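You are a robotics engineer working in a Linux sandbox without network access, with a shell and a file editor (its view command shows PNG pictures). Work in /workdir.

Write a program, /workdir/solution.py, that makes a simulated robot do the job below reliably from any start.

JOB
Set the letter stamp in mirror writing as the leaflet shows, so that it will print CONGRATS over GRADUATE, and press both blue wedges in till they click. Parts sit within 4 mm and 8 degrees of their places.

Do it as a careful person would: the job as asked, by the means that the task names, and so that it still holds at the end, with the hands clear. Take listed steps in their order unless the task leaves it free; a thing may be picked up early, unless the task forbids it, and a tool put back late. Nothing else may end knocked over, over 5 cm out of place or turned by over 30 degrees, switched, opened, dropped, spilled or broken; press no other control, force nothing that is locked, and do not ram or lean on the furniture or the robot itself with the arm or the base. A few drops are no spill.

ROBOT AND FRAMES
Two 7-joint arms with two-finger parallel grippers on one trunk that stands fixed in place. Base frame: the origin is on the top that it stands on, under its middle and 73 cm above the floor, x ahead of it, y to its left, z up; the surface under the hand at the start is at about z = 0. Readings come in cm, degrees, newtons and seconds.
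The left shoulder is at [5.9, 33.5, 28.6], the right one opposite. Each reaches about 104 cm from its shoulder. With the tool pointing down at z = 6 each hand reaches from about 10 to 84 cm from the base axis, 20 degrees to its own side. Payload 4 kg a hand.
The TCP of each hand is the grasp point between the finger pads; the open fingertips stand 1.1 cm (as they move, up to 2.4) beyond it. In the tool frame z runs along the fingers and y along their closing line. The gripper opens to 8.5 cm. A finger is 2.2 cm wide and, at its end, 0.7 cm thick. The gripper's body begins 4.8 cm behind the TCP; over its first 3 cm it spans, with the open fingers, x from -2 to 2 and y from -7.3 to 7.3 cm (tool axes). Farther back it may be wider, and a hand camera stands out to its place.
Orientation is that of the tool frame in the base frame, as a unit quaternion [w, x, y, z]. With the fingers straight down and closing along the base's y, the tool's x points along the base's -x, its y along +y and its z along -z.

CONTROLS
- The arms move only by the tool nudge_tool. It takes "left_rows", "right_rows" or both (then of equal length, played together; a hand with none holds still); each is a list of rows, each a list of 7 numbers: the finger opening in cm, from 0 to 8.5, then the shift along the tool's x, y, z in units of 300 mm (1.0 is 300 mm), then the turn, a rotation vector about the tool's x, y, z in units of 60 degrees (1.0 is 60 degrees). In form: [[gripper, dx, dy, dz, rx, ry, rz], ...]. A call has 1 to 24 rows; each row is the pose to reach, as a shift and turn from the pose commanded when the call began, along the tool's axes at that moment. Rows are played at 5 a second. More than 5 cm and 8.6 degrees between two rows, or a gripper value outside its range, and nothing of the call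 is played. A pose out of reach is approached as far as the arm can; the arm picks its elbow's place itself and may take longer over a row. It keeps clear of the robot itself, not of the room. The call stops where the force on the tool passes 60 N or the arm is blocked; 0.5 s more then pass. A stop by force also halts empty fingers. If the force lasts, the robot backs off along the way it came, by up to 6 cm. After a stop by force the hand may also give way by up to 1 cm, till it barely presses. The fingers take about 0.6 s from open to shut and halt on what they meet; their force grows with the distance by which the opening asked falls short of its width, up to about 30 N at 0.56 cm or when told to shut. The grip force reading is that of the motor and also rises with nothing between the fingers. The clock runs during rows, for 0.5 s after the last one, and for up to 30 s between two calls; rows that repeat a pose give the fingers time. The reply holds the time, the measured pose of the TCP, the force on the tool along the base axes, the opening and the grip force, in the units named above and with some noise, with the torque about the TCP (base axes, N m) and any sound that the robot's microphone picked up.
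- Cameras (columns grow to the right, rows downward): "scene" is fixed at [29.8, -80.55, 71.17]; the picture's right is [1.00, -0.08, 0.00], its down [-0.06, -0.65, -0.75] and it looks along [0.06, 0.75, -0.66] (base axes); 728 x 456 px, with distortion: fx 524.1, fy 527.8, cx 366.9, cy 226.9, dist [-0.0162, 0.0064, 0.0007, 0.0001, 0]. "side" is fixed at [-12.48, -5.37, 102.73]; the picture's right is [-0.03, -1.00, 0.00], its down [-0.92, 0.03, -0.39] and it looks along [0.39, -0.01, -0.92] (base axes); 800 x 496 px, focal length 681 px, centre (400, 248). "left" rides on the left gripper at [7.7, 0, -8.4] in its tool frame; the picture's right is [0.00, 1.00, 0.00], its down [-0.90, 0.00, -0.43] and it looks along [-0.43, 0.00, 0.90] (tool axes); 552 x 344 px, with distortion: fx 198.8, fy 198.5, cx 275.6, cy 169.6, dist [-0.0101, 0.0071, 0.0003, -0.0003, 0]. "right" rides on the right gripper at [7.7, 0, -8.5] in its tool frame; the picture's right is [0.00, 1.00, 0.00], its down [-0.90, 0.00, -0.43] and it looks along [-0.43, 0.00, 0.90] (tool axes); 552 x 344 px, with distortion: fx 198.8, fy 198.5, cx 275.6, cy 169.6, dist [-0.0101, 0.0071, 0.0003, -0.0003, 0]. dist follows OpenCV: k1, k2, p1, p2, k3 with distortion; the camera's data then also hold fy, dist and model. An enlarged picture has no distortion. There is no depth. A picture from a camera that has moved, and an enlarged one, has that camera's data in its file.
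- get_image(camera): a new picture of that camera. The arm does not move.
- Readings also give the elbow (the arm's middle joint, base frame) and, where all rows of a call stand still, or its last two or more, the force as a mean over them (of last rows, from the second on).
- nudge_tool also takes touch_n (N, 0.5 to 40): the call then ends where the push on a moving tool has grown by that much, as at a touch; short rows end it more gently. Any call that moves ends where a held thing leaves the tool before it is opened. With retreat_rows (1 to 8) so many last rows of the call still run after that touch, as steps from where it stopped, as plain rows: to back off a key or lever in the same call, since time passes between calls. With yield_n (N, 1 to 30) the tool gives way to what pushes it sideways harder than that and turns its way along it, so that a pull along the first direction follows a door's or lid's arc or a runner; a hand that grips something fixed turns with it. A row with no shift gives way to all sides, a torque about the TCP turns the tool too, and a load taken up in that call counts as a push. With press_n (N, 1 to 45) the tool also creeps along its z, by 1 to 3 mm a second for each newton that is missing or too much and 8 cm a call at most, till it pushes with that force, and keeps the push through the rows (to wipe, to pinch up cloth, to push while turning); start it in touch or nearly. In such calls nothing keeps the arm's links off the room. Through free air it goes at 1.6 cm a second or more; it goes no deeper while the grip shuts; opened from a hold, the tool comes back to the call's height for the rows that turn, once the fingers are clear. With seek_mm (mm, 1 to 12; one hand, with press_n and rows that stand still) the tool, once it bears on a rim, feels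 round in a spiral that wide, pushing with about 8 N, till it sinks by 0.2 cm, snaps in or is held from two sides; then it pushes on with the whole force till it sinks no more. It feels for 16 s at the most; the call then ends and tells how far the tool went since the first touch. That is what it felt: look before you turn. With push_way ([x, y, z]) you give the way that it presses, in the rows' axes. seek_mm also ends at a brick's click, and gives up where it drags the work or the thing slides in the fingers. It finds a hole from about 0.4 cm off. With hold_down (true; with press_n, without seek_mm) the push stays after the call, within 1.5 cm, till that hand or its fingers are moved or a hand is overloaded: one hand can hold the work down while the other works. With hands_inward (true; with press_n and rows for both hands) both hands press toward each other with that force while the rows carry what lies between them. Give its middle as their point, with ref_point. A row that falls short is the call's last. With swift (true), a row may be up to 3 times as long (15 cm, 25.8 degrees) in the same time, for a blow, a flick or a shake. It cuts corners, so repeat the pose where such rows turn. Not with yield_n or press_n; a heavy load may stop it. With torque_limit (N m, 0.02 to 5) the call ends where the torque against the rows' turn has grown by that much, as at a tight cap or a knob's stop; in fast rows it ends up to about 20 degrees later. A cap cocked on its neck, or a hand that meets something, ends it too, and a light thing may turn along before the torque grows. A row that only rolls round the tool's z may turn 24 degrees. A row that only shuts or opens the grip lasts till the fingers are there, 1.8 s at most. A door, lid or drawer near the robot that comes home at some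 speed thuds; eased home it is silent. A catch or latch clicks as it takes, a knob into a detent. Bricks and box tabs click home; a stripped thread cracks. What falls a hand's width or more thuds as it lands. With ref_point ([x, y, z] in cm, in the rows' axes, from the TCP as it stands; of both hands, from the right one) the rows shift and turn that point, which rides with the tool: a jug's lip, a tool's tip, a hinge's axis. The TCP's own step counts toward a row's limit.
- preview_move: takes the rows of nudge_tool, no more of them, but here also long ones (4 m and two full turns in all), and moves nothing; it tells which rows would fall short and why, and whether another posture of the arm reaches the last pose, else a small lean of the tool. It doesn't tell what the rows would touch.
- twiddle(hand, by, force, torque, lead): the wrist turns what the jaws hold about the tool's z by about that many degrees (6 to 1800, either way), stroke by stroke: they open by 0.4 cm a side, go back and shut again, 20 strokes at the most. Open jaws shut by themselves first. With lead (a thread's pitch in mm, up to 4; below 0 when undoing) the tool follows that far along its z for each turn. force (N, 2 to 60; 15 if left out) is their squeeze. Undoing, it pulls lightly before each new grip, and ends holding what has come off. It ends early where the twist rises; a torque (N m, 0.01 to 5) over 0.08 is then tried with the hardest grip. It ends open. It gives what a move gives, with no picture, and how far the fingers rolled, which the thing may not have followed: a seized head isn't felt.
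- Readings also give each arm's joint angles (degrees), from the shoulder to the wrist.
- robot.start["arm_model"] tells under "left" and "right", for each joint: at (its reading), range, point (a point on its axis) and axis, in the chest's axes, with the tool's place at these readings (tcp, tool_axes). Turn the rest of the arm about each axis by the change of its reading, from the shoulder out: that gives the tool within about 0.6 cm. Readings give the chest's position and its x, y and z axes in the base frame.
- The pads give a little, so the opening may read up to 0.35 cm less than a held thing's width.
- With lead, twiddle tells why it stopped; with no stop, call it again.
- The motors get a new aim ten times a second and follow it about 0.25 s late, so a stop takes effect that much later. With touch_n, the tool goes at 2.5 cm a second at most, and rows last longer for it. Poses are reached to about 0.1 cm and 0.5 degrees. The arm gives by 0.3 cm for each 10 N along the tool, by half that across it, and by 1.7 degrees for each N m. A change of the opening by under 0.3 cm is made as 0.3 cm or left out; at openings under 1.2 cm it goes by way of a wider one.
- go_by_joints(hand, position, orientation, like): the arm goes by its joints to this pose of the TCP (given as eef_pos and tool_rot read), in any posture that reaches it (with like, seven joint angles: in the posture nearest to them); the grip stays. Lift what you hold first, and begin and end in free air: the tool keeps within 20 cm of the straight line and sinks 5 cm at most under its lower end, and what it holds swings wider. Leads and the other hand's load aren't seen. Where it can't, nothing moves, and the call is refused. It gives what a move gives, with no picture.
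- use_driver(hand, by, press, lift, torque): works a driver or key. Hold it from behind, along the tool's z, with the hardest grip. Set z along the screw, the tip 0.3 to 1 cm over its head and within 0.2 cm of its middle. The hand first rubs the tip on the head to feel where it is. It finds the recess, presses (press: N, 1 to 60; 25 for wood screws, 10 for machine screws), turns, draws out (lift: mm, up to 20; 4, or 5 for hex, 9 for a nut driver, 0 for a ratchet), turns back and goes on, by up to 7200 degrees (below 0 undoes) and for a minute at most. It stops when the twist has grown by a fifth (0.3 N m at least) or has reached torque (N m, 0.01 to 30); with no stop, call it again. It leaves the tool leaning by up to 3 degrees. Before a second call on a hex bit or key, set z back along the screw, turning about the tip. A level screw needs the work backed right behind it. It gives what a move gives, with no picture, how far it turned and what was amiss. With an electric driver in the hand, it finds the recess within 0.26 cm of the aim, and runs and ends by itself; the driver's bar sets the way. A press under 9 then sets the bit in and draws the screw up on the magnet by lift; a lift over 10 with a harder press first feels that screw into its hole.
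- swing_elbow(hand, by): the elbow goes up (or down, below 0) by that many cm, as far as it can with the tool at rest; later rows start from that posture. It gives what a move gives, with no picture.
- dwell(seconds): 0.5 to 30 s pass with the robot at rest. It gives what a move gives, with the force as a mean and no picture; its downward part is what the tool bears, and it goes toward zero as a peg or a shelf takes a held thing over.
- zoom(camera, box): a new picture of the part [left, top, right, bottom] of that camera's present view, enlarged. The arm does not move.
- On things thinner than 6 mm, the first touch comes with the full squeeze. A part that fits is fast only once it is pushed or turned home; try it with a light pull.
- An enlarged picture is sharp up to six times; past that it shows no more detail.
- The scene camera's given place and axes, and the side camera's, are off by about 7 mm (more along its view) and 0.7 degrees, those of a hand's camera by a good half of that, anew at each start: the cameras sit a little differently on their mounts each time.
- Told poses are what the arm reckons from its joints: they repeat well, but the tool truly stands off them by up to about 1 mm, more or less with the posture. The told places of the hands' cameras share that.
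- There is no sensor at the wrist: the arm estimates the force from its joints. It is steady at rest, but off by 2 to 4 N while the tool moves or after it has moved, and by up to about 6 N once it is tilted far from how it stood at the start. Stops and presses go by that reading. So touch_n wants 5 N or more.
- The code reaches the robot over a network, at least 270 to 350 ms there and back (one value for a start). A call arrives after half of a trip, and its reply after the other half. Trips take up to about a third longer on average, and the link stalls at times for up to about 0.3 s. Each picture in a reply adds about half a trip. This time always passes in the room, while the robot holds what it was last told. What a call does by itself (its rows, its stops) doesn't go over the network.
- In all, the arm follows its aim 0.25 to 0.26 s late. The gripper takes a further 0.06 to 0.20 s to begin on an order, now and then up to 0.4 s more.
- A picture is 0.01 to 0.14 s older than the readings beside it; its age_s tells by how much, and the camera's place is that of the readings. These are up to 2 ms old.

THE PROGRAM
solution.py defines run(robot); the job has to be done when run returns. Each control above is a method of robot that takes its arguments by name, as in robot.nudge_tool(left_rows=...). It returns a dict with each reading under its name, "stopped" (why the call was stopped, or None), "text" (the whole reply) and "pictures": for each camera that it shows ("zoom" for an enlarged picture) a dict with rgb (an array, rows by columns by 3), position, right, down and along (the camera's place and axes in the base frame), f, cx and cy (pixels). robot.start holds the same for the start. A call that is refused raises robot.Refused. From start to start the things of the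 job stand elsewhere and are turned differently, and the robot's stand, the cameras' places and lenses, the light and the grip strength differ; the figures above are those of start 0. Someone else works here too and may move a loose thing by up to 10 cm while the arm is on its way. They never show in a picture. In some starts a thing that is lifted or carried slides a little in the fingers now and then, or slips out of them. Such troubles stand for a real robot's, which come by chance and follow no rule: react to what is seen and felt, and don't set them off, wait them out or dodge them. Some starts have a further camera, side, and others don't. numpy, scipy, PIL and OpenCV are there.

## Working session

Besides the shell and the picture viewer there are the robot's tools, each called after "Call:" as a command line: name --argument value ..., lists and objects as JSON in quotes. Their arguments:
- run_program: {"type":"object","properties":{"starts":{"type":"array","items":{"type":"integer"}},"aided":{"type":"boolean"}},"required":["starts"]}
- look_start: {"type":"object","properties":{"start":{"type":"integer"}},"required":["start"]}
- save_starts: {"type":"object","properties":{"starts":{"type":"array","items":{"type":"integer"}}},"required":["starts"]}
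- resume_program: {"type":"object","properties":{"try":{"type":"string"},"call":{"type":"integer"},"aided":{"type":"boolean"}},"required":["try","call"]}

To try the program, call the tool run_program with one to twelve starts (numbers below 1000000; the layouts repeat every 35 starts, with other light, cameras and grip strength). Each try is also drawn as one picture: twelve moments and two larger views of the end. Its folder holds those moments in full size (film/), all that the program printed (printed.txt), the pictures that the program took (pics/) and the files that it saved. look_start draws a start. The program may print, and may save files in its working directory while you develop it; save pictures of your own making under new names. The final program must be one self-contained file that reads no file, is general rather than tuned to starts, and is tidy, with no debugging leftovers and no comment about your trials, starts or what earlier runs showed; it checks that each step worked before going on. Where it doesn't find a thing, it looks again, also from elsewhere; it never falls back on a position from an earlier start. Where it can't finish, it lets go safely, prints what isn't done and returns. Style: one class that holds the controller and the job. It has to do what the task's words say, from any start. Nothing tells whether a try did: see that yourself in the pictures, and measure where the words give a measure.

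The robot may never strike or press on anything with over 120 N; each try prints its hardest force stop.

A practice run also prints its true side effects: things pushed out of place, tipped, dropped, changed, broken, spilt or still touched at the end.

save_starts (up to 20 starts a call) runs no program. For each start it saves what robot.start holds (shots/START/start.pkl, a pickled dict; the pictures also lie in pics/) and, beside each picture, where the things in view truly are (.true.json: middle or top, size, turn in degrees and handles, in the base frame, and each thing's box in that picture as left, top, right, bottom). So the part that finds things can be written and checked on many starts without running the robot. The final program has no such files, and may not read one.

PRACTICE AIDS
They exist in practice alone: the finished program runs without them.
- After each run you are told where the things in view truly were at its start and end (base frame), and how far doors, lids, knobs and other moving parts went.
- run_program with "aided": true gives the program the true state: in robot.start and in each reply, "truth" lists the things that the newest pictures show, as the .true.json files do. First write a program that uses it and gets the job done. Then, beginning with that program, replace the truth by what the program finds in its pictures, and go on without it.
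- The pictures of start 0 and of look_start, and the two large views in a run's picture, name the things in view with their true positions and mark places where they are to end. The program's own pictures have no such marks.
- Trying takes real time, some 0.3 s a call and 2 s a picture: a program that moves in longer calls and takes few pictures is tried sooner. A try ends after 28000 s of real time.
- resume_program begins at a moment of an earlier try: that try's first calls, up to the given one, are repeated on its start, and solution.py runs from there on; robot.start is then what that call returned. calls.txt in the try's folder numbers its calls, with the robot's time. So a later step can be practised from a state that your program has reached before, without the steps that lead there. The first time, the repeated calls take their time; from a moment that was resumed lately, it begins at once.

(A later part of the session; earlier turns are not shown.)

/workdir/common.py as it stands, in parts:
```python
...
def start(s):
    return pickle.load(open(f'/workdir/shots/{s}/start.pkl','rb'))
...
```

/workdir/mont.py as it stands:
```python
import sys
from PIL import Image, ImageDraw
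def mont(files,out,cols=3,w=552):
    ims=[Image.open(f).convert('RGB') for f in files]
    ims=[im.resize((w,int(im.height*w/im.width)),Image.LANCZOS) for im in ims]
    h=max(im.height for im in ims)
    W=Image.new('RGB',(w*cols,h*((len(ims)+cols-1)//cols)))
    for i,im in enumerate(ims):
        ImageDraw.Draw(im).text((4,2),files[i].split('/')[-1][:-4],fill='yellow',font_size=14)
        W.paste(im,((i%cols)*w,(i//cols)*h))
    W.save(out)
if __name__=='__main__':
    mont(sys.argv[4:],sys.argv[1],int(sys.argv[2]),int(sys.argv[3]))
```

```bash
cd /workdir && R=runs/007_start0; grep -E "^raw|mean" $R/printed.txt | cut -c1-150; python3 mont.py v/m.png 3 552 $R/g{0,1,2}.png $R/s{0,1,2,3,4}.png
```

```text
raw [0, 0, 0, 0, 0, 0] 2 [-0.05  0.01 -0.03] [0.11 0.11 0.  ] [0.1, 0.4, 0.0] None [36.   12.   13.99]
raw [0, 0, 0, 0, 0, 0] 2 [ 0.    0.   -0.01] [0. 0. 0.] [0.2, 0.4, 0.0] None [36. 12. 14.]
raw [0, 0, 0, 0, 0, 0] 2 [0. 0. 0.] [0. 0. 0.] [0.2, 0.4, 0.0] None [36. 12. 14.]
raw [0, 0.02, 0, 0, 0, 0] 1 [0. 0. 0.] [0. 0. 0.] [0.1, 0.3, 0.0] None [36. 12. 14.]
raw [0, 0.02, 0, 0, 0, 0] 1 [0. 0. 0.] [0. 0. 0.] [0.2, 0.3, 0.0] None [36. 12. 14.]
raw [0, 0.02, 0, 0, 0, 0] 1 [0. 0. 0.] [0. 0. 0.] [0.2, 0.4, 0.0] None [36. 12. 14.]
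raw [0, 0.02, 0, 0, 0, 0] 1 [-0.01  0.09 -0.  ] [0. 0. 0.] [-0.4, 0.3, 0.2] None [36.01 12.09 14.  ]
raw [0, -0.02, 0, 0, 0, 0] 1 [-0.01  0.   -0.01] [0. 0. 0.] [-0.4, 0.4, 0.1] None [36.02 12.09 14.01]
raw [0, -0.02, 0, 0, 0, 0] 1 [ 0.01 -0.08  0.  ] [0. 0. 0.] [0.4, -0.2, -0.5] None [36.01 12.01 14.01]
raw [0, -0.02, 0, 0, 0, 0] 1 [0.01 0.01 0.01] [0. 0. 0.] [0.3, -0.1, -0.5] None [36.   12.02 14.  ]
raw [0, 0.05, 0, 0, 0, 0] 1 [-0.03  0.11  0.01] [0. 0. 0.] [0.2, -0.9, 0.4] None [36.03 12.13 13.99]
raw [0, 0.05, 0, 0, 0, 0] 1 [ 0.   -0.01 -0.01] [0. 0. 0.] [0.2, -1.0, 0.5] None [36.03 12.12 14.  ]
raw [0, -0.05, 0, 0, 0, 0] 1 [0. 0. 0.] [0. 0. 0.] [0.2, -1.0, 0.4] None [36.03 12.12 14.  ]
raw [0, -0.05, 0, 0, 0, 0] 1 [ 0.   -0.1  -0.01] [0. 0. 0.] [1.0, -0.5, -0.6] None [36.03 12.02 14.01]
raw [0, 0.1, 0, 0, 0, 0] 1 [0.03 0.1  0.04] [0. 0. 0.] [0.5, -0.7, -0.2] None [36.   12.12 13.97]
raw [0, -0.1, 0, 0, 0, 0] 1 [ 0.   -0.11 -0.03] [0. 0. 0.] [0.0, 0.6, -0.6] None [36.   12.01 14.  ]
raw [0, 0.3, 0, 0, 0, 0] 1 [-0.03  0.37  0.03] [0. 0. 0.] [0.7, -2.0, -1.8] None [36.03 12.38 13.97]
raw [0, -0.3, 0, 0, 0, 0] 1 [ 0.03 -0.39 -0.02] [0. 0. 0.] [1.6, 0.2, -0.8] None [36.   11.99 13.99]
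raw [0.02, 0, 0, 0, 0, 0] 1 [0.01 0.02 0.01] [0. 0. 0.] [1.5, 0.1, -0.8] None [35.99 12.01 13.98]
raw [0.02, 0, 0, 0, 0, 0] 1 [0. 0. 0.] [0. 0. 0.] [1.5, 0.1, -0.8] None [35.99 12.01 13.98]
raw [0.02, 0, 0, 0, 0, 0] 1 [0. 0. 0.] [0. 0. 0.] [1.6, 0.1, -0.7] None [35.99 12.01 13.98]
raw [-0.05, 0, 0, 0, 0, 0] 1 [0. 0. 0.] [0. 0. 0.] [1.6, 0.0, -0.8] None [35.99 12.01 13.98]
raw [-0.05, 0, 0, 0, 0, 0] 1 [0. 0. 0.] [0. 0. 0.] [1.7, 0.1, -0.8] None [35.99 12.01 13.98]
raw [0.1, 0, 0, 0, 0, 0] 1 [0. 0. 0.] [0. 0. 0.] [1.5, 0.1, -0.8] None [35.99 12.01 13.98]
raw [0, 0, 0, 0, 0, 0.2] 1 [0. 0. 0.] [0. 0. 0.] [1.6, 0.1, -0.8] None [35.99 12.01 13.98]
raw [0, 0, 0, 0, 0, 0.2] 1 [-0.01  0.   -0.  ] [-0.   -0.    0.46] [1.2, 0.2, -1.0] None [36.   12.01 13.98]
raw [0, 0, 0, 0, 0, -0.2] 1 [ 0.01 -0.    0.02] [ 0.    0.   -0.46] [1.0, 0.2, -1.1] None [35.99 12.01 13.96]
raw [0, 0, 0, 0, 0, -0.5] 1 [ 0.    0.   -0.01] [ 0.   -0.   -0.46] [-0.1, -1.1, -3.1] None [35.99 12.01 13.97]
raw [0, 0, 0, 0, 0, 0.5] 1 [-0.01  0.01 -0.01] [-0.    0.    0.46] [0.0, -0.8, -2.0] None [36.   12.02 13.98]
raw [0, 0, 0.3, 0, 0, 0] 1 [ 0.09 -0.02  0.34] [0. 0. 0.] [0.2, -0.3, -0.3] None [35.91 12.   13.64]
raw [0, 0, 0.3, 0, 0, 0] 1 [0.01 0.   0.22] [0. 0. 0.] [1.6, -0.6, 0.5] None [35.9  12.   13.42]
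raw [0, 0, 0.3, 0, 0, 0] 1 [-0.07  0.06  0.33] [0. 0. 0.] [1.4, 0.0, 1.0] None [35.97 12.06 13.09]
raw [0, 0, 0.3, 0, 0, 0] 1 [ 0.03 -0.06  0.31] [0. 0. 0.] [-1.0, -0.2, -1.4] None [35.94 12.   12.78]
raw [0, 0, 0.3, 0, 0, 0] 1 [-0.01 -0.01  0.24] [0. 0. 0.] [-0.3, -1.7, -1.2] None [35.95 11.99 12.54]
raw [0, 0, -1.5, 0, 0, 0] 1 [ 0.06  0.04 -1.5 ] [ 0.   -0.11  0.  ] [0.9, -0.1, -2.0] None [35.9  12.03 14.04]
left_mean force: [0.81, -0.1, -2.05]
right_mean force: [0.04, 0.03, 0.04]
left_mean force: [0.89, -1.23, 0.44]
right_mean force: [0.07, 0.11, 0.02]
```

View /workdir/v/m.png

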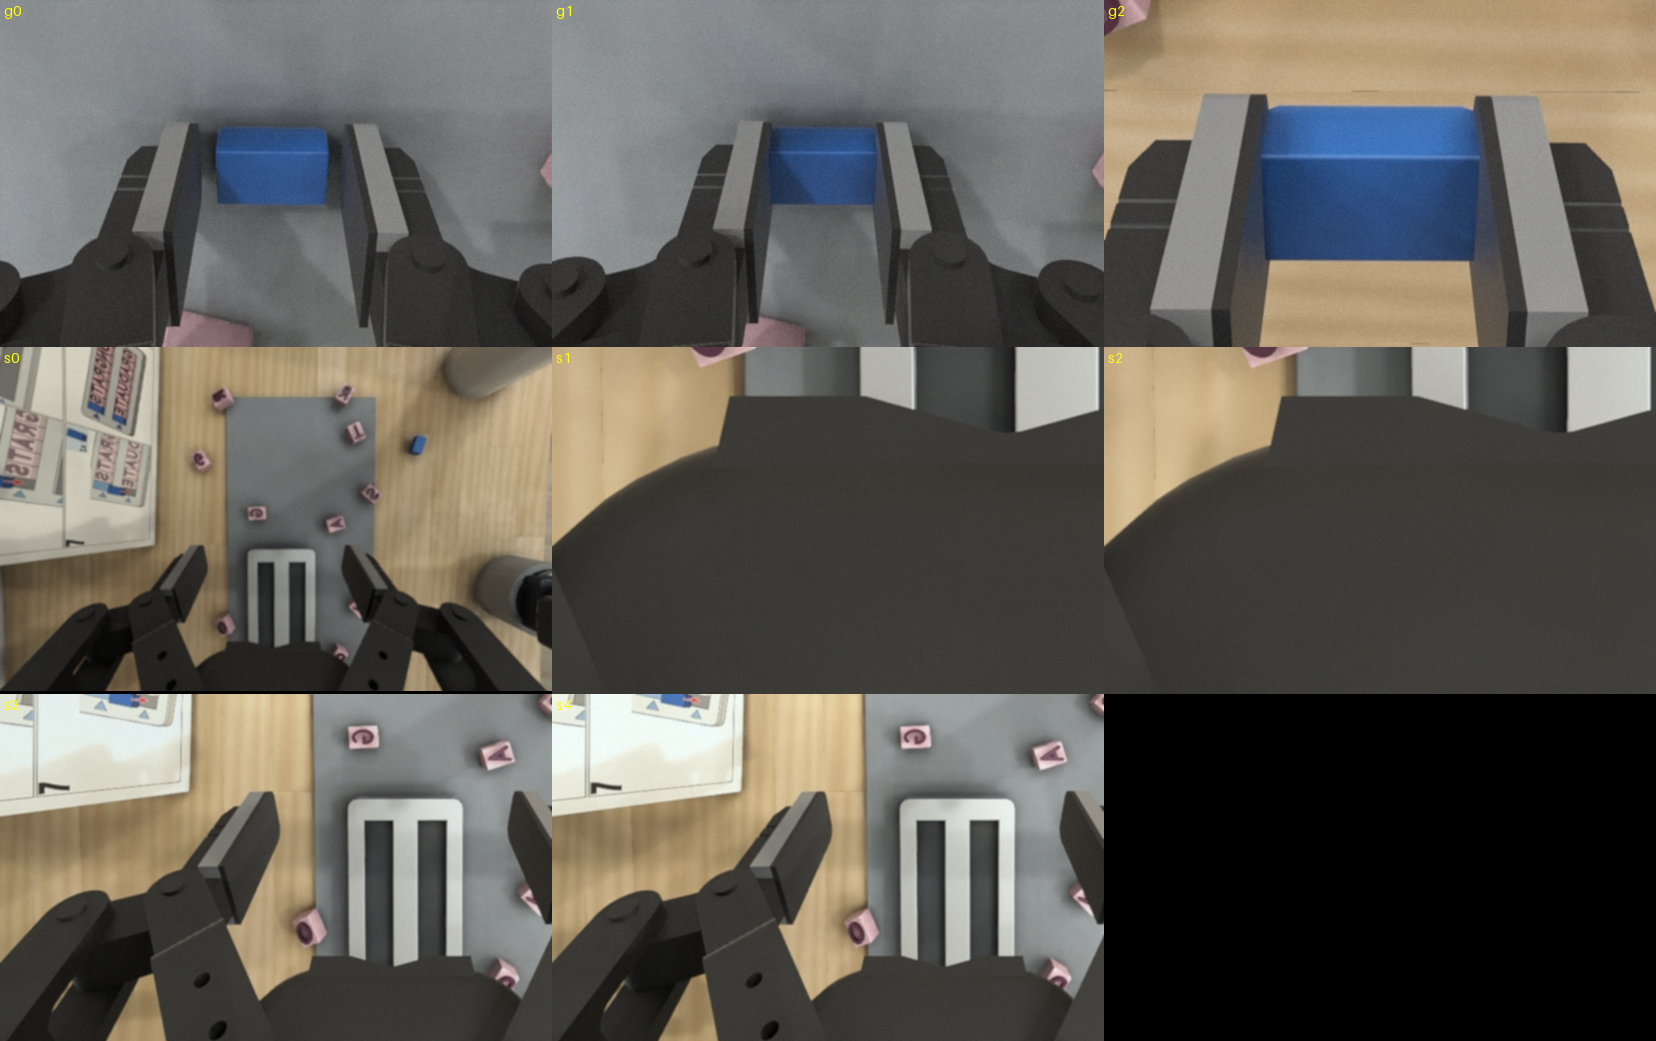

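```bash
cd /workdir && mkdir -p src && cat > src/motion0.py <<'EOF'
import numpy as np, cv2, time, pickle
from scipy.spatial.transform import Rotation
from numpy.linalg import inv, norm
from PIL import Image
SIDE={'left':1,'right':-1}
def frame(p=(0,0,0),turn=(0,0,0)):
    T=np.eye(4); T[:3,:3]=Rotation.from_rotvec(turn,degrees=True).as_matrix(); T[:3,3]=p; return T
def turn_of(T): return Rotation.from_matrix(T[:3,:3]).as_rotvec(degrees=True)
def apply(T,P): return np.asarray(P,float)@T[:3,:3].T+T[:3,3]
DOWN=frame(turn=(0,180,0))
def upright(p,yaw): return frame(p,(0,0,yaw))@DOWN
class M:
    def __init__(self,robot):
        self.robot=robot; self.state=dict(robot.start)
        self.aim={h:self.pose(h) for h in SIDE}; self.opening={h:8.5 for h in SIDE}
        self.shoulder={h:np.array(robot.start['arm_model'][h]['point'][0][:2]) for h in SIDE}
        self.mount={h:inv(self.pose(h))@self.cam(robot.start['pictures'][h]) for h in SIDE}
    def cam(self,p):
        T=frame(p['position']); T[:3,:3]=Rotation.from_matrix(np.stack([p['right'],p['down'],p['along']],1)).as_matrix(); return T
    def pose(self,h):
        w,x,y,z=self.state[h+'_tool_rot']; return frame(self.state[h+'_eef_pos'],Rotation.from_quat([x,y,z,w]).as_rotvec(degrees=True))
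    def rows(self,h,poses,base=None):
        base=inv(self.aim[h] if base is None else base)
        return [[float(v) for v in (self.opening[h],*((base@T)[:3,3]/30),*(turn_of(base@T)/60))] for T in poses]
    def line(self,A,B,step=4.5,angle=8):
        w=turn_of(inv(A)@B); d=B[:3,3]-A[:3,3]; n=max(1,int(np.ceil(max(norm(d)/step,norm(w)/angle))))
        return [frame(d*k/n)@A@frame(turn=w*k/n) for k in range(1,n+1)]
    def play(self,h,poses,**kw):
        for i in range(0,len(poses),20):
            part=poses[i:i+20]; t=time.time()
            r=self.robot.nudge_tool(**{h+'_rows':self.rows(h,part)},**kw); self.state.update(r)
            e=inv(part[-1])@self.pose(h)
            ok=not r['stopped'] and norm(e[:3,3])<.4 and norm(turn_of(e))<1.5
            self.aim[h]=part[-1] if ok else self.pose(h)
            print('play',h,len(part),np.round(e[:3,3],2),np.round(turn_of(e),1),r['stopped'],r[h+'_wrist_force'],r[h+'_grip_width'],r[h+'_joint angles'],'%.1fs'%(time.time()-t))
            if not ok: return False
        return True
    def move(self,h,T,step=4.5,**kw): return self.play(h,self.line(self.aim[h],T,step),**kw)
    def polar(self,h,T):
        d=T[:2,3]-self.shoulder[h]; heading=np.degrees(np.arctan2(d[1],d[0]))
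        L=frame(turn=(0,0,-heading))@T
        axis=np.cross([0,0,-1],L[:3,2]); lean=axis/max(norm(axis),1e-9)*np.degrees(np.arccos(np.clip(-L[2,2],-1,1)))
        x=(frame(turn=-lean)@L)[:3,0]
        return np.array([norm(d),heading,T[2,3],(SIDE[h]*np.degrees(np.arctan2(-x[1],-x[0])))%360,lean[0],lean[1]])
    def unpolar(self,h,c):
        return frame((*self.shoulder[h],0),(0,0,c[1]))@frame((c[0],0,c[2]),(c[4],c[5],0))@upright((0,0,0),SIDE[h]*c[3])
    def here(self,h):
        c=self.polar(h,self.aim[h]); c[3]+=360*np.round((180-self.state[h+'_joint angles'][6]-c[3])/360); return c
    def sweep(self,h,cs):
        out=[self.unpolar(h,cs[0])]
        for a,b in zip(cs,cs[1:]):
            d=b-a; n=max(1,int(np.ceil(max(norm([d[0],np.radians(d[1])*max(a[0],b[0]),d[2]])/4.5,(abs(d[1]+SIDE[h]*d[3])+norm(d[4:]))/8))))
            for k in range(1,n+1): out+=self.line(out[-1],self.unpolar(h,a+d*k/n),4.9,8.5)
        return out[1:]
    def travel(self,h,T): return self.play(h,self.sweep(h,[self.here(h),self.polar(h,T)]))
    def zoom(self,h,box,name=None):
        p=self.robot.zoom(camera=h,box=[int(b) for b in box])['pictures']['zoom']
        if name:
            Image.fromarray(p['rgb']).save(name+'.png'); q=dict(p); del q['rgb']; q['hand']=h; q['tools']={k:self.pose(k) for k in SIDE}; q['mount']=self.mount[h]; q['opening']=self.state[h+'_grip_width']; pickle.dump(q,open(name+'.pkl','wb'))
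        return p
    def zoom_at(self,h,P,k,name=None):
        q=apply(inv(self.pose(h)@self.mount[h]),P); u,v=q[:2]/q[2]*198.8+[275.6,169.6]
        w,hh=552/k,344/k; l=np.clip(u-w/2,0,552-w); t=np.clip(v-hh/2,0,344-hh)
        return self.zoom(h,[l,t,l+w,t+hh],name)
EOF
cat src/motion0.py > solution.py; cat >> solution.py <<'EOF'
def run(robot):
    m=M(robot)
    for h,s in SIDE.items():
        T=m.aim[h].copy(); T[0,3]=min(T[0,3],38); T[2,3]=max(T[2,3],28); m.move(h,T)
        m.travel(h,upright((33,40*s,28),90*s))
    for h,s in SIDE.items():
        m.zoom(h,[0,0,552,344],h+'0')
        m.travel(h,upright((33,12*s,28),90*s))
        m.zoom(h,[0,0,552,344],h+'1')
        for i,t in enumerate(robot.start['truth'] if isinstance(robot.start['truth'],list) else robot.start['truth']['things']):
            if -5<t['centre'][1]*s<30: m.zoom_at(h,t['centre'],6 if 'tile' in t['name'] else 2.5,h+'1_%d'%i)
        m.travel(h,upright((22,58*s,25),177*s))
    pickle.dump(robot.start['truth'],open('truth.pkl','wb'))
    m.travel('left',upright((38,14,18),0))
    m.opening['left']=3.3; m.play('left',[m.aim['left']]*4)
    m.travel('right',upright((38,-14,20),90))
    m.travel('right',upright((38,-14,20),90)@frame(turn=(0,-62,0)))
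    m.zoom_at('right',(38,14,28),1.6,'side0')
    m.travel('left',upright((38,14,18),90))
    m.zoom_at('right',(38,14,28),1.6,'side1')
    for k in (1,2,3):
        t=time.time()
        print(robot.preview_move(left_rows=m.rows('left',[m.aim['left']@frame(turn=(0,0,-a)) for a in np.linspace(0,120*k,12)]))['text'],time.time()-t)
EOF
```

```text
(no output)
```

Call:
run_program --starts '[1,5,11,20,24,26]' --aided true

```text
start 1: the program ran to its end; ended at 60 s after 42 calls; force stops 0; side effects: none; picture: runs/008_start1/film.png
truly, at the start (base frame, cm): stamp holder middle [29.7, 3.5, 1.2], turned -90.0 degrees; letter c tile middle [38.5, -0.3, 1.1], turned -99.0 degrees; letter o tile middle [38.5, 5.3, 1.1], turned 135.0 degrees; letter n tile middle [15.8, 19.9, 1.3], turned 68.0 degrees; letter g tile middle [39.6, -21.7, 0.9], turned -75.0 degrees; letter r tile middle [32.5, -27.0, 1.3], turned -101.0 degrees; letter a tile middle [15.9, -13.5, 1.3], turned -93.0 degrees; letter t tile middle [8.6, -25.2, 0.9], turned -90.0 degrees; letter s tile middle [5.3, -8.8, 0.9], turned -121.0 degrees; letter g tile middle [31.5, -19.7, 1.3], turned -75.0 degrees; letter r tile middle [27.1, -20.7, 1.3], turned 93.0 degrees; letter a tile middle [20.2, -4.1, 1.3], turned -66.0 degrees; letter d tile middle [37.6, 36.6, 0.9], turned 89.0 degrees; letter u tile middle [19.3, 3.7, 1.3], turned -73.0 degrees; letter a tile middle [38.8, 23.2, 1.1], turned 129.0 degrees; letter t tile middle [18.7, 29.2, 1.3], turned -35.0 degrees
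truly, at the end (base frame, cm): stamp holder middle [29.7, 3.5, 1.2], turned -90.0 degrees; letter c tile middle [38.5, -0.3, 1.1], turned -99.0 degrees; letter o tile middle [38.5, 5.3, 1.1], turned 135.0 degrees; letter n tile middle [15.8, 19.9, 1.3], turned 68.0 degrees; letter g tile middle [39.6, -21.7, 0.9], turned -75.0 degrees; letter r tile middle [32.5, -27.0, 1.3], turned -101.0 degrees; letter a tile middle [15.9, -13.5, 1.3], turned -93.0 degrees; letter t tile middle [8.6, -25.2, 0.9], turned -90.0 degrees; letter s tile middle [5.3, -8.8, 0.9], turned -121.0 degrees; letter g tile middle [31.5, -19.7, 1.3], turned -75.0 degrees; letter r tile middle [27.1, -20.7, 1.3], turned 93.0 degrees; letter a tile middle [20.2, -4.1, 1.3], turned -66.0 degrees; letter d tile middle [37.6, 36.6, 0.9], turned 89.0 degrees; letter u tile middle [19.3, 3.7, 1.3], turned -73.0 degrees; letter a tile middle [38.8, 23.2, 1.1], turned 129.0 degrees; letter t tile middle [18.7, 29.2, 1.3], turned -35.0 degrees
play left 2 [-0.01  0.02  0.02] [-0.1 -0.2  0. ] None [1.8, 0.3, 1.1] 8.52 [113.9, -42.5, 68.7, 106.3, 39.3, 91.5, 129.7] 0.9s
play left 12 [ 0.04  0.06 -0.01] [-0.  -0.2 -0.2] None [2.5, -2.0, 1.0] 8.52 [80.0, -23.6, 71.5, 115.2, 23.5, 74.1, 73.0] 2.4s
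play right 2 [ 0.01  0.   -0.03] [-0.1 -0.3  0. ] None [0.7, 0.7, -0.8] 8.52 [9.0, 15.6, -33.2, 96.2, 9.2, 70.5, 135.8] 1.0s
play right 12 [ 0.01 -0.07  0.02] [-0.1  0.1  0.2] None [0.9, 0.6, -0.6] 8.52 [-21.2, -1.7, -6.0, 113.6, -0.3, 68.1, 105.1] 2.6s
play left 8 [0.03 0.02 0.07] [-0.1 -0.4 -0. ] None [0.5, 1.0, 1.1] 8.52 [155.8, -15.0, 106.8, 106.0, 15.5, 70.6, 36.3] 2.0s
play left 13 [0.07 0.02 0.  ] [-0.  -0.1  0.1] None [0.1, -1.1, -0.7] 8.52 [74.8, -2.1, 134.8, 116.5, 1.8, 62.1, 62.2] 3.3s
play right 8 [-0.01  0.04  0.02] [0.1 0.1 0. ] None [0.5, -1.4, -0.3] 8.52 [11.7, 8.6, -29.6, 103.8, 4.4, 68.9, 47.4] 2.5s
play right 13 [-0.01  0.03  0.02] [-0.   0.   0.1] None [0.3, 0.3, -1.5] 8.52 [-41.2, 2.2, 17.2, 115.7, -0.8, 62.2, 61.7] 2.8s
play left 20 [-0.03  0.04 -0.02] [ 0.  -0.2 -0.3] None [1.3, 0.7, -0.5] 8.52 [145.0, -33.1, 104.8, 113.8, 36.8, 62.2, 99.9] 3.9s
play left 3 [ 0.   -0.    0.05] [-0.2 -0.1  0. ] None [0.9, 0.5, 0.1] 8.52 [158.2, -37.8, 103.3, 112.8, 41.6, 64.4, 107.4] 1.4s
play left 4 [0.01 0.05 0.03] [-0.1 -0.  -0.1] None [1.4, 0.5, 0.0] 3.28 [157.9, -37.7, 103.2, 112.9, 41.5, 64.3, 107.3] 1.4s
play right 13 [-0.02  0.07  0.03] [-0.1  0.2  0.2] None [-0.1, -0.4, -1.1] 8.52 [81.4, 28.4, 72.2, 110.8, -30.2, 63.4, -86.9] 2.4s
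play right 8 [ 0.02 -0.03 -0.07] [ 0.3 -0.1 -0.2] None [-0.5, -0.5, -1.3] 8.52 [14.0, 37.0, 40.0, 129.3, -71.6, 90.0, -11.8] 1.7s
play left 12 [-0.05 -0.01  0.02] [-0.1 -0.1  0.2] None [1.4, 0.6, -0.5] 3.28 [166.1, -26.2, 123.3, 112.6, 26.7, 55.5, 34.3] 2.5s
every row is in reach 0.5191605091094971
every row is in reach 0.42348289489746094
every row is in reach 0.43026113510131836

start 5: the program ran to its end; ended at 63 s after 40 calls; force stops 0; side effects: none; picture: runs/008_start5/film.png
truly, at the start (base frame, cm): stamp holder middle [29.7, 8.5, 1.2], turned -90.0 degrees; letter c tile middle [37.2, 27.3, 1.3], turned 144.0 degrees; letter o tile middle [38.5, 19.8, 1.1], turned 54.0 degrees; letter n tile middle [26.5, 30.0, 1.3], turned 1.0 degrees; letter g tile middle [35.0, -29.4, 0.9], turned 98.0 degrees; letter r tile middle [41.0, -12.0, 0.9], turned -85.0 degrees; letter a tile middle [18.2, -16.3, 1.3], turned 112.0 degrees; letter t tile middle [-0.1, -9.7, 0.9], turned -3.0 degrees; letter s tile middle [15.3, 2.0, 1.2], turned 77.0 degrees; letter g tile middle [42.1, -0.3, 0.9], turned 40.0 degrees; letter r tile middle [22.0, 0.0, 1.3], turned -122.0 degrees; letter a tile middle [13.7, -9.1, 0.9], turned 23.0 degrees; letter d tile middle [24.6, 35.2, 1.3], turned 50.0 degrees; letter u tile middle [33.9, 34.1, 1.3], turned -128.0 degrees; letter a tile middle [33.1, 27.4, 1.3], turned -164.0 degrees; letter t tile middle [17.5, 18.5, 1.3], turned -66.0 degrees
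truly, at the end (base frame, cm): stamp holder middle [29.7, 8.5, 1.2], turned -90.0 degrees; letter c tile middle [37.2, 27.3, 1.3], turned 144.0 degrees; letter o tile middle [38.5, 19.8, 1.1], turned 54.0 degrees; letter n tile middle [26.5, 30.0, 1.3], turned 1.0 degrees; letter g tile middle [35.0, -29.4, 0.9], turned 98.0 degrees; letter r tile middle [41.0, -12.0, 0.9], turned -85.0 degrees; letter a tile middle [18.2, -16.3, 1.3], turned 112.0 degrees; letter t tile middle [-0.1, -9.7, 0.9], turned -3.0 degrees; letter s tile middle [15.3, 2.0, 1.2], turned 77.0 degrees; letter g tile middle [42.1, -0.3, 0.9], turned 40.0 degrees; letter r tile middle [22.0, 0.0, 1.3], turned -122.0 degrees; letter a tile middle [13.7, -9.1, 0.9], turned 23.0 degrees; letter d tile middle [24.6, 35.2, 1.3], turned 50.0 degrees; letter u tile middle [33.9, 34.1, 1.3], turned -128.0 degrees; letter a tile middle [33.1, 27.4, 1.3], turned -164.0 degrees; letter t tile middle [17.5, 18.5, 1.3], turned -66.0 degrees
play left 4 [0.01 0.07 0.04] [ 0.  -0.3  0.1] None [-0.3, 1.8, -1.4] 8.52 [36.6, 6.3, 61.3, 104.8, -6.0, 71.9, -153.6] 1.3s
play left 20 [0.01 0.01 0.06] [ 0.2 -0.2  0.2] None [0.8, 0.7, -0.4] 8.52 [28.0, 0.1, 44.6, 110.4, 0.1, 69.7, -4.5] 3.6s
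play left 14 [ 0.05 -0.02  0.02] [ 0.2  0.1 -0. ] None [0.0, -0.2, 0.2] 8.52 [37.9, -4.9, 49.6, 115.0, 3.9, 68.1, 100.2] 3.1s
play right 4 [ 0.01 -0.01  0.01] [ 0.  -0.1  0. ] None [0.9, -0.4, -0.9] 8.52 [7.2, 17.7, -38.5, 94.8, 11.7, 71.4, 131.9] 1.4s
play right 12 [ 0.02 -0.08  0.03] [-0.2  0.3  0.4] None [-0.1, 0.3, -2.0] 8.52 [-26.0, -1.7, -10.4, 113.6, -0.7, 67.9, 105.4] 2.7s
play left 8 [-0.09 -0.02  0.02] [ 0.2  0.1 -0.3] None [0.0, -0.1, -0.8] 8.52 [64.5, 6.5, 30.3, 105.6, -3.5, 68.6, 56.7] 2.5s
play left 13 [-0.03 -0.1  -0.04] [-0.1  0.1 -0. ] None [0.6, -0.5, -1.1] 8.52 [10.2, 3.3, 72.6, 116.6, -3.7, 62.6, 67.1] 3.0s
play right 8 [ 0.05 -0.06  0.01] [-0.1 -0.1  0.2] None [0.4, -0.4, 0.0] 8.52 [8.4, 8.9, -33.9, 103.8, 5.4, 68.8, 46.0] 2.3s
play right 13 [-0.06 -0.05  0.06] [0.1 0.1 0. ] None [0.8, 0.7, -0.6] 8.52 [-44.8, 2.2, 13.6, 115.8, -0.8, 62.0, 61.7] 2.8s
play left 20 [-0.06 -0.03  0.  ] [-0.1  0.1  0.2] None [-0.4, 0.8, -1.3] 8.52 [36.5, 16.1, 22.0, 112.5, -7.5, 52.9, 146.4] 3.8s
play left 3 [0.   0.04 0.03] [-0.3 -0.2  0.1] None [0.3, 0.3, -0.9] 8.52 [43.3, 17.7, 16.0, 111.7, -5.7, 51.3, 155.6] 1.0s
play left 4 [-0.03  0.11  0.  ] [-0.2 -0.1 -0.1] None [0.2, 0.2, -0.9] 3.36 [43.1, 17.7, 16.0, 111.8, -5.9, 51.3, 155.8] 1.8s
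play right 13 [-0.03 -0.02  0.06] [-0.   0.   0.3] None [0.5, -0.8, -1.9] 8.52 [80.3, 27.2, 70.0, 110.9, -29.0, 62.4, -88.5] 3.0s
play right 8 [-0.03 -0.06 -0.04] [ 0.3 -0.1 -0.3] None [-3.5, 0.8, -0.8] 8.52 [13.3, 36.8, 38.9, 129.2, -71.6, 89.4, -12.0] 2.0s
play left 12 [-0.01 -0.02 -0.06] [-0.2 -0.1 -0. ] None [-0.2, 0.0, -0.8] 3.36 [58.8, 19.7, 36.9, 112.0, -14.6, 53.2, 75.4] 2.5s
every row is in reach 0.539933443069458
every row is in reach 0.38723158836364746
every row is in reach 0.3068091869354248

start 11: the program ran to its end; ended at 58 s after 40 calls; force stops 0; side effects: none; picture: runs/008_start11/film.png
truly, at the start (base frame, cm): stamp holder middle [34.7, 3.5, 1.2], turned -90.0 degrees; letter c tile middle [32.9, 34.0, 1.3], turned -53.0 degrees; letter o tile middle [44.0, 14.5, 1.1], turned 109.0 degrees; letter n tile middle [40.0, 31.7, 1.3], turned 71.0 degrees; letter g tile middle [35.7, -26.6, 1.3], turned -141.0 degrees; letter r tile middle [47.0, -12.7, 0.9], turned -29.0 degrees; letter a tile middle [17.4, -24.6, 0.9], turned -55.0 degrees; letter t tile middle [30.4, -19.1, 1.3], turned -42.0 degrees; letter s tile middle [13.9, -9.9, 0.9], turned 98.0 degrees; letter g tile middle [39.5, -9.8, 1.3], turned 144.0 degrees; letter r tile middle [27.7, -14.6, 1.3], turned -132.0 degrees; letter a tile middle [24.9, -4.0, 1.3], turned 41.0 degrees; letter d tile middle [29.7, 19.3, 1.3], turned 102.0 degrees; letter u tile middle [43.8, 10.4, 1.1], turned -51.0 degrees; letter a tile middle [25.8, 12.1, 1.3], turned -66.0 degrees; letter t tile middle [21.4, 4.1, 1.3], turned 30.0 degrees
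truly, at the end (base frame, cm): stamp holder middle [34.7, 3.5, 1.2], turned -90.0 degrees; letter c tile middle [32.9, 34.0, 1.3], turned -53.0 degrees; letter o tile middle [44.0, 14.5, 1.1], turned 109.0 degrees; letter n tile middle [40.0, 31.7, 1.3], turned 71.0 degrees; letter g tile middle [35.7, -26.6, 1.3], turned -141.0 degrees; letter r tile middle [47.0, -12.7, 0.9], turned -29.0 degrees; letter a tile middle [17.4, -24.6, 0.9], turned -55.0 degrees; letter t tile middle [30.4, -19.1, 1.3], turned -42.0 degrees; letter s tile middle [13.9, -9.9, 0.9], turned 98.0 degrees; letter g tile middle [39.5, -9.8, 1.3], turned 144.0 degrees; letter r tile middle [27.7, -14.6, 1.3], turned -132.0 degrees; letter a tile middle [24.9, -4.0, 1.3], turned 41.0 degrees; letter d tile middle [29.7, 19.3, 1.3], turned 102.0 degrees; letter u tile middle [43.8, 10.4, 1.1], turned -51.0 degrees; letter a tile middle [25.8, 12.1, 1.3], turned -66.0 degrees; letter t tile middle [21.4, 4.1, 1.3], turned 30.0 degrees
play left 3 [ 0.08 -0.08 -0.01] [ 0.  -0.3  0. ] None [-0.3, 0.9, 1.7] 8.52 [-15.6, 7.9, -37.1, 105.0, 5.2, 68.4, 156.9] 1.0s
play left 12 [-0.05  0.07  0.06] [ 0.2  0.1 -0.1] None [-0.5, -2.1, 1.3] 8.52 [-31.9, -1.6, -16.3, 113.4, -0.6, 67.9, 105.8] 2.3s
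play right 1 [0. 0. 0.] [-0.  0. -0.] None [0.2, 0.1, -0.3] 8.52 [21.1, 10.5, -19.3, 88.5, 3.4, 81.6, 139.2] 0.8s
play right 12 [-0.05 -0.03 -0.05] [-0.   0.2  0.1] None [1.2, 1.2, 0.5] 8.52 [-7.7, -2.0, 7.1, 113.8, 0.1, 68.3, 104.7] 2.8s
play left 8 [0.05 0.03 0.01] [ 0.2 -0.1  0.2] None [0.2, -0.9, 0.1] 8.52 [4.2, 9.5, -39.1, 103.7, 6.6, 68.9, 44.9] 2.0s
play left 13 [0.05 0.04 0.  ] [ 0.1  0.3 -0.1] None [0.6, 1.2, -0.1] 8.52 [-49.3, 2.2, 8.7, 115.7, -0.6, 61.9, 61.2] 3.2s
play right 8 [-0.02  0.02 -0.03] [ 0.2 -0.  -0.1] None [0.2, 0.6, 0.3] 8.52 [22.0, 7.6, -17.6, 104.0, 2.3, 68.9, 49.8] 2.5s
play right 13 [ 0.06  0.05 -0.03] [ 0.1  0.  -0.2] None [-0.5, 0.3, 0.1] 8.52 [-31.0, 2.2, 27.9, 115.8, -1.2, 62.4, 62.7] 3.4s
play left 20 [-0.01  0.06  0.03] [-0.2  0.1 -0.1] None [0.5, -1.1, 2.2] 8.52 [-10.4, 20.1, -37.9, 111.0, 15.2, 54.1, 121.9] 4.2s
play left 3 [0.   0.01 0.03] [-0.2 -0.1  0.3] None [0.2, -1.2, 0.0] 8.52 [-1.9, 23.8, -43.8, 110.1, 20.6, 54.0, 128.5] 1.4s
play left 4 [-0.01  0.04  0.02] [-0.1 -0.1  0.1] None [0.2, -1.1, 0.0] 3.31 [-2.1, 23.8, -43.8, 110.2, 20.4, 53.9, 128.5] 1.5s
play right 13 [-0.01  0.01 -0.02] [-0.1  0.1 -0. ] None [0.5, 0.5, 0.3] 8.52 [81.8, 29.0, 73.4, 110.8, -31.0, 64.0, -85.8] 3.0s
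play right 8 [-0.07 -0.01 -0.02] [-0.  -0.1 -0.2] None [1.1, 0.7, -1.1] 8.52 [17.7, 38.9, 45.4, 129.2, -72.0, 93.9, -11.0] 2.1s
play left 12 [-0.07 -0.01 -0.03] [ 0.1  0.1 -0.1] None [-0.4, -0.7, -1.1] 3.31 [13.4, 19.2, -22.0, 110.8, 9.1, 51.6, 50.1] 2.7s
every row is in reach 0.4952268600463867
every row is in reach 0.32707786560058594
every row is in reach 0.45311951637268066

start 20: the program ran to its end; ended at 62 s after 39 calls; force stops 0; side effects: none; picture: runs/008_start20/film.png
truly, at the start (base frame, cm): stamp holder middle [42.1, 19.6, 1.2], turned -165.0 degrees; letter c tile middle [43.0, -1.1, 1.1], turned 160.0 degrees; letter o tile middle [27.0, 13.0, 1.3], turned -24.0 degrees; letter n tile middle [37.4, 34.4, 1.3], turned -82.0 degrees; letter g tile middle [47.6, -17.9, 0.9], turned -13.0 degrees; letter r tile middle [38.9, -27.3, 1.3], turned -80.0 degrees; letter a tile middle [25.8, -22.1, 1.3], turned -154.0 degrees; letter t tile middle [19.6, -18.5, 1.2], turned -131.0 degrees; letter s tile middle [13.3, -14.3, 0.9], turned 17.0 degrees; letter g tile middle [40.5, -34.3, 0.9], turned -84.0 degrees; letter r tile middle [26.5, -17.6, 1.3], turned 83.0 degrees; letter a tile middle [16.0, -24.0, 0.9], turned 96.0 degrees; letter d tile middle [25.5, 7.2, 1.3], turned 106.0 degrees; letter u tile middle [27.7, 0.2, 1.3], turned -12.0 degrees; letter a tile middle [31.7, 8.5, 1.3], turned 85.0 degrees; letter t tile middle [21.9, 29.6, 1.3], turned 86.0 degrees
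truly, at the end (base frame, cm): stamp holder middle [42.1, 19.6, 1.2], turned -165.0 degrees; letter c tile middle [43.0, -1.1, 1.1], turned 160.0 degrees; letter o tile middle [27.0, 13.0, 1.3], turned -24.0 degrees; letter n tile middle [37.4, 34.4, 1.3], turned -82.0 degrees; letter g tile middle [47.6, -17.9, 0.9], turned -13.0 degrees; letter r tile middle [38.9, -27.3, 1.3], turned -80.0 degrees; letter a tile middle [25.8, -22.1, 1.3], turned -154.0 degrees; letter t tile middle [19.6, -18.5, 1.2], turned -131.0 degrees; letter s tile middle [13.3, -14.3, 0.9], turned 17.0 degrees; letter g tile middle [40.5, -34.3, 0.9], turned -84.0 degrees; letter r tile middle [26.5, -17.6, 1.3], turned 83.0 degrees; letter a tile middle [16.0, -24.0, 0.9], turned 96.0 degrees; letter d tile middle [25.5, 7.2, 1.3], turned 106.0 degrees; letter u tile middle [27.7, 0.2, 1.3], turned -12.0 degrees; letter a tile middle [31.7, 8.5, 1.3], turned 85.0 degrees; letter t tile middle [21.9, 29.6, 1.3], turned 86.0 degrees
play left 1 [0.   0.02 0.02] [-0.  -0.1 -0. ] None [1.8, 1.5, 0.4] 8.53 [-41.1, 24.6, -82.7, 103.7, 25.6, 74.6, 132.0] 0.9s
play left 12 [-0.08 -0.04 -0.01] [-0.   0.  -0.2] None [-0.7, 0.7, -0.3] 8.53 [-89.3, -0.6, -72.1, 112.1, -0.6, 68.2, 107.3] 2.5s
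play right 3 [-0.02  0.07  0.03] [ 0.1 -0.3 -0. ] None [0.7, 0.4, 0.2] 8.53 [-22.8, 14.2, -56.9, 102.5, 13.0, 69.8, 142.2] 1.2s
play right 12 [ 0.   -0.04 -0.01] [-0.1  0.1  0.3] None [0.9, 2.2, -1.0] 8.53 [-47.5, -1.2, -31.6, 112.9, -0.8, 68.1, 105.9] 2.7s
play left 8 [-0.01  0.04 -0.08] [ 0.1 -0.1 -0. ] None [-0.9, 2.8, -0.9] 8.53 [-15.2, 16.2, -66.3, 103.1, 15.8, 70.9, 34.5] 2.2s
play left 13 [ 0.04 -0.02 -0.01] [-0.2 -0.2 -0. ] None [1.9, 0.5, 0.8] 8.53 [-84.9, 4.1, -29.0, 114.2, 2.3, 62.6, 57.9] 3.3s
play right 8 [-0.14  0.02  0.06] [-0.2  0.   0.1] None [-0.4, -0.1, -0.4] 8.53 [-7.4, 12.2, -53.5, 103.5, 10.5, 69.4, 40.7] 2.6s
play right 13 [ 0.07 -0.05 -0.05] [0.1 0.2 0.1] None [1.0, 0.5, 0.1] 8.53 [-63.4, 2.7, -5.9, 115.0, 0.0, 62.3, 60.4] 3.4s
play left 20 [0.01 0.02 0.03] [-0.   0.1 -0.1] None [0.9, 1.9, 0.6] 8.53 [-27.6, 31.1, -67.0, 110.6, 32.9, 60.7, 103.1] 4.0s
play left 3 [ 0.05 -0.02 -0.01] [-0.2  0.2  0.2] None [-0.5, 2.7, -1.8] 8.53 [-15.6, 35.6, -69.7, 109.5, 37.8, 62.7, 110.5] 1.4s
play left 4 [0.01 0.03 0.  ] [-0.   0.2  0. ] None [0.4, 2.4, -1.8] 3.26 [-15.9, 35.6, -69.7, 109.6, 37.7, 62.6, 110.6] 1.4s
play right 13 [ 0.02  0.02 -0.01] [-0.2  0.  -0. ] None [0.4, -0.6, 0.1] 8.53 [78.2, 25.2, 65.9, 110.8, -26.4, 61.2, -91.0] 3.0s
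play right 8 [-0.01  0.04  0.02] [-0.1 -0.1 -0.3] None [0.9, 0.0, -5.1] 8.53 [10.2, 35.5, 34.2, 129.0, -71.0, 86.4, -13.2] 2.6s
play left 12 [-0.04 -0.01 -0.01] [-0.2  0.1 -0.2] None [-0.3, 2.3, 0.2] 3.26 [-3.4, 24.3, -45.5, 110.0, 20.9, 54.4, 37.9] 2.6s
every row is in reach 0.5733003616333008
every row is in reach 0.3368034362792969
every row is in reach 0.36726903915405273

start 24: the program ran to its end; ended at 60 s after 35 calls; force stops 0; side effects: none; picture: runs/008_start24/film.png
truly, at the start (base frame, cm): stamp holder middle [25.2, -16.8, 1.2], turned 159.0 degrees; letter c tile middle [36.1, 9.4, 1.3], turned 40.0 degrees; letter o tile middle [41.9, -19.1, 1.3], turned -125.0 degrees; letter n tile middle [39.9, 16.4, 1.1], turned 180.0 degrees; letter g tile middle [49.1, -24.7, 0.9], turned -29.0 degrees; letter r tile middle [37.9, -33.1, 1.3], turned -12.0 degrees; letter a tile middle [16.3, -28.2, 0.9], turned 152.0 degrees; letter t tile middle [10.3, -39.5, 0.9], turned -169.0 degrees; letter s tile middle [22.3, -27.9, 1.3], turned -80.0 degrees; letter g tile middle [45.1, -35.7, 0.9], turned 87.0 degrees; letter r tile middle [21.3, -40.3, 1.3], turned 95.0 degrees; letter a tile middle [25.5, -36.5, 1.3], turned 42.0 degrees; letter d tile middle [42.7, -13.2, 1.3], turned 108.0 degrees; letter u tile middle [22.9, 8.1, 1.3], turned -171.0 degrees; letter a tile middle [43.7, -5.9, 1.1], turned -93.0 degrees; letter t tile middle [27.0, 8.8, 1.3], turned -145.0 degrees
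truly, at the end (base frame, cm): stamp holder middle [25.2, -16.8, 1.2], turned 159.0 degrees; letter c tile middle [36.1, 9.4, 1.3], turned 40.0 degrees; letter o tile middle [41.9, -19.1, 1.3], turned -125.0 degrees; letter n tile middle [39.9, 16.4, 1.1], turned 180.0 degrees; letter g tile middle [49.1, -24.7, 0.9], turned -29.0 degrees; letter r tile middle [37.9, -33.1, 1.3], turned -12.0 degrees; letter a tile middle [16.3, -28.2, 0.9], turned 152.0 degrees; letter t tile middle [10.3, -39.5, 0.9], turned -169.0 degrees; letter s tile middle [22.3, -27.9, 1.3], turned -80.0 degrees; letter g tile middle [45.1, -35.7, 0.9], turned 87.0 degrees; letter r tile middle [21.3, -40.3, 1.3], turned 95.0 degrees; letter a tile middle [25.5, -36.5, 1.3], turned 42.0 degrees; letter d tile middle [42.7, -13.2, 1.3], turned 108.0 degrees; letter u tile middle [22.9, 8.1, 1.3], turned -171.0 degrees; letter a tile middle [43.7, -5.9, 1.1], turned -93.0 degrees; letter t tile middle [27.0, 8.8, 1.3], turned -145.0 degrees
play left 4 [-0.01  0.1   0.05] [-0.  -0.1  0.1] None [1.1, 0.0, -2.2] 8.52 [50.0, 26.2, 0.2, 71.9, 0.0, 81.8, 130.3] 1.3s
play left 14 [-0.09  0.04  0.01] [-0.1  0.2 -0. ] None [1.4, -0.6, -0.5] 8.52 [13.3, -2.7, 27.4, 114.3, 1.2, 68.3, 103.7] 2.7s
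play right 2 [0.06 0.03 0.  ] [-0.  -0.3 -0.1] None [0.8, -1.1, -0.8] 8.52 [1.7, 12.6, 42.3, 100.3, -9.2, 70.3, -137.1] 1.4s
play right 20 [ 0.05 -0.04  0.04] [0.  0.2 0.1] None [-0.4, -1.7, -0.7] 8.52 [-3.2, 3.3, 20.0, 108.7, -1.3, 68.0, 2.4] 3.7s
play right 14 [ 0.04 -0.02  0.05] [ 0.1 -0.1 -0.2] None [1.5, -0.5, -0.2] 8.52 [-0.2, -2.2, 14.0, 114.0, 0.6, 68.1, 104.1] 3.0s
play left 8 [-0.1  -0.05 -0.04] [-0.1  0.2 -0. ] None [-0.3, 1.2, -1.9] 8.52 [45.1, 6.5, 8.8, 104.9, -1.3, 68.7, 54.1] 2.7s
play left 13 [-0.04 -0.11  0.03] [-0.1  0.1 -0.1] None [1.4, -0.1, 0.1] 8.52 [-10.1, 2.2, 50.3, 116.4, -2.1, 62.2, 64.3] 2.9s
play right 8 [ 0.02 -0.04  0.04] [ 0.1 -0.2 -0.2] None [-0.3, -2.0, -0.5] 8.52 [28.1, 7.2, -10.9, 104.2, 1.5, 68.8, 50.6] 2.3s
play right 13 [-0.03  0.04  0.01] [-0.1 -0.1  0. ] None [1.7, -0.4, 0.4] 8.52 [-25.3, 2.0, 33.6, 116.1, -1.1, 62.2, 62.5] 2.6s
play left 20 [-0.04 -0.   -0.02] [-0.4 -0.1  0.4] None [-0.7, 2.0, -0.5] 8.52 [25.6, 15.7, 7.9, 112.0, -2.2, 52.6, 140.7] 4.1s
play left 3 [0.01 0.12 0.06] [-0.   0.2  0.1] None [2.4, 1.1, -0.4] 8.52 [30.0, 17.7, -0.2, 111.2, -0.1, 51.3, 150.0] 1.1s
play left 4 [0.02 0.07 0.02] [0.2 0.2 0. ] None [2.3, 1.2, -0.3] 3.33 [30.0, 17.7, -0.3, 111.2, -0.2, 51.2, 149.9] 2.3s
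play right 13 [0.01 0.   0.01] [ 0.1  0.2 -0. ] None [-0.8, -1.5, -0.9] 8.52 [83.0, 30.6, 76.1, 110.9, -32.8, 64.9, -83.7] 2.8s
play right 8 [-0.    0.03  0.04] [-0.1 -0.1 -0. ] None [-1.5, 1.0, -0.7] 8.52 [18.3, 39.4, 46.4, 129.3, -72.1, 94.6, -10.7] 2.1s
play left 12 [-0.05 -0.02  0.  ] [ 0.  -0.  -0.1] None [-0.5, -0.1, -2.3] 3.33 [46.1, 17.9, 20.0, 111.8, -7.7, 51.6, 67.6] 2.3s
every row is in reach 0.4952971935272217
every row is in reach 0.3425476551055908
every row is in reach 0.38860416412353516

start 26: the program ran to its end; ended at 59 s after 41 calls; force stops 0; side effects: none; picture: runs/008_start26/film.png
truly, at the start (base frame, cm): stamp holder middle [33.6, 15.9, 1.2], turned 7.0 degrees; letter c tile middle [16.2, 16.6, 1.3], turned 62.0 degrees; letter o tile middle [39.4, 6.7, 0.9], turned 107.0 degrees; letter n tile middle [20.3, -3.6, 1.3], turned -37.0 degrees; letter g tile middle [38.0, -28.0, 1.2], turned 147.0 degrees; letter r tile middle [32.2, -24.4, 1.3], turned 47.0 degrees; letter a tile middle [15.8, -23.2, 1.3], turned 146.0 degrees; letter t tile middle [6.7, -13.6, 0.9], turned -117.0 degrees; letter s tile middle [21.3, -15.6, 1.3], turned 112.0 degrees; letter g tile middle [41.6, -18.1, 0.9], turned 51.0 degrees; letter r tile middle [8.1, -23.9, 0.9], turned 41.0 degrees; letter a tile middle [15.1, -10.6, 1.1], turned -165.0 degrees; letter d tile middle [16.5, 26.5, 1.3], turned 60.0 degrees; letter u tile middle [38.5, 0.3, 1.1], turned -167.0 degrees; letter a tile middle [38.3, 26.5, 1.1], turned 123.0 degrees; letter t tile middle [33.7, 24.6, 1.3], turned 80.0 degrees
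truly, at the end (base frame, cm): stamp holder middle [33.6, 15.9, 1.2], turned 7.0 degrees; letter c tile middle [16.2, 16.6, 1.3], turned 62.0 degrees; letter o tile middle [39.4, 6.7, 0.9], turned 107.0 degrees; letter n tile middle [20.3, -3.6, 1.3], turned -37.0 degrees; letter g tile middle [38.0, -28.0, 1.2], turned 147.0 degrees; letter r tile middle [32.2, -24.4, 1.3], turned 47.0 degrees; letter a tile middle [15.8, -23.2, 1.3], turned 146.0 degrees; letter t tile middle [6.7, -13.6, 0.9], turned -117.0 degrees; letter s tile middle [21.3, -15.6, 1.3], turned 112.0 degrees; letter g tile middle [41.6, -18.1, 0.9], turned 51.0 degrees; letter r tile middle [8.1, -23.9, 0.9], turned 41.0 degrees; letter a tile middle [15.1, -10.6, 1.1], turned -165.0 degrees; letter d tile middle [16.5, 26.5, 1.3], turned 60.0 degrees; letter u tile middle [38.5, 0.3, 1.1], turned -167.0 degrees; letter a tile middle [38.3, 26.5, 1.1], turned 123.0 degrees; letter t tile middle [33.7, 24.6, 1.3], turned 80.0 degrees
play left 1 [-0.02  0.04 -0.05] [-0.1 -0.2  0. ] None [1.2, 0.2, 0.9] 8.51 [-32.6, 46.2, -111.7, 93.2, 43.9, 103.2, 104.9] 0.8s
play left 12 [-0.01 -0.03  0.04] [-0.1  0.1 -0. ] None [-0.6, -0.1, 0.4] 8.51 [-82.0, 39.7, -109.8, 112.1, 37.0, 84.8, 53.0] 2.5s
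play right 2 [0.03 0.03 0.01] [-0.  -0.2 -0. ] None [-0.7, -1.0, 0.6] 8.51 [4.4, 14.9, -36.1, 97.6, 9.4, 70.2, 137.1] 1.0s
play right 12 [-0.01  0.02 -0.02] [ 0.1 -0.1  0.2] None [-0.5, 0.7, 1.7] 8.51 [-24.4, -1.5, -9.4, 113.3, -0.1, 68.2, 104.8] 3.0s
play left 8 [ 0.04 -0.01 -0.07] [-0.  -0.2  0.2] None [0.8, 1.7, 0.4] 8.51 [-21.1, 25.5, -82.4, 102.9, 26.3, 75.2, 22.5] 2.2s
play left 13 [-0.07  0.01  0.04] [ 0.1  0.1 -0.1] None [-0.2, -0.7, 2.3] 8.51 [-126.4, 22.6, -88.8, 113.9, 24.6, 67.4, 30.8] 2.9s
play right 8 [-0.06  0.05  0.  ] [0.  0.2 0. ] None [-0.2, -1.3, -1.0] 8.51 [9.2, 8.7, -32.5, 103.8, 4.9, 68.8, 46.8] 2.6s
play right 13 [ 0.17 -0.04  0.01] [ 0.2 -0.1  0. ] None [-0.9, 0.2, -0.9] 8.51 [-43.6, 2.4, 14.5, 115.4, -0.7, 62.4, 61.4] 3.4s
play left 20 [ 0.07 -0.01  0.  ] [-0.2  0.1  0.2] None [0.5, 0.9, 0.6] 8.51 [-31.9, 48.5, -89.2, 110.3, 50.4, 76.3, 84.0] 3.9s
play left 3 [-0.01 -0.05  0.02] [-0.3  0.2  0.1] None [0.4, 0.4, 1.0] 8.51 [-18.7, 52.3, -89.9, 109.3, 53.7, 78.5, 93.4] 1.2s
play left 4 [-0.01  0.01 -0.05] [0.1 0.1 0. ] None [-0.5, -0.1, 0.3] 3.28 [-19.2, 52.2, -90.2, 109.6, 53.7, 78.1, 93.5] 1.8s
play right 13 [ 0.07 -0.11  0.02] [-0.3 -0.2 -0.2] None [-2.1, 1.3, 0.3] 8.51 [80.7, 28.5, 72.1, 110.7, -30.7, 63.7, -85.9] 3.3s
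play right 8 [ 0.   -0.03  0.  ] [-0.2  0.1 -0.2] None [-0.9, -1.1, 1.6] 8.51 [15.6, 37.8, 42.1, 129.0, -71.6, 91.5, -11.8] 2.8s
play left 12 [-0.01  0.02 -0.08] [-0.2 -0.  -0.2] None [0.5, -0.7, 1.0] 3.28 [-15.7, 34.9, -69.0, 109.7, 37.1, 62.0, 21.0] 2.7s
every row is in reach 0.4724609851837158
every row is in reach 0.33537721633911133
every row is in reach 0.3072245121002197
```

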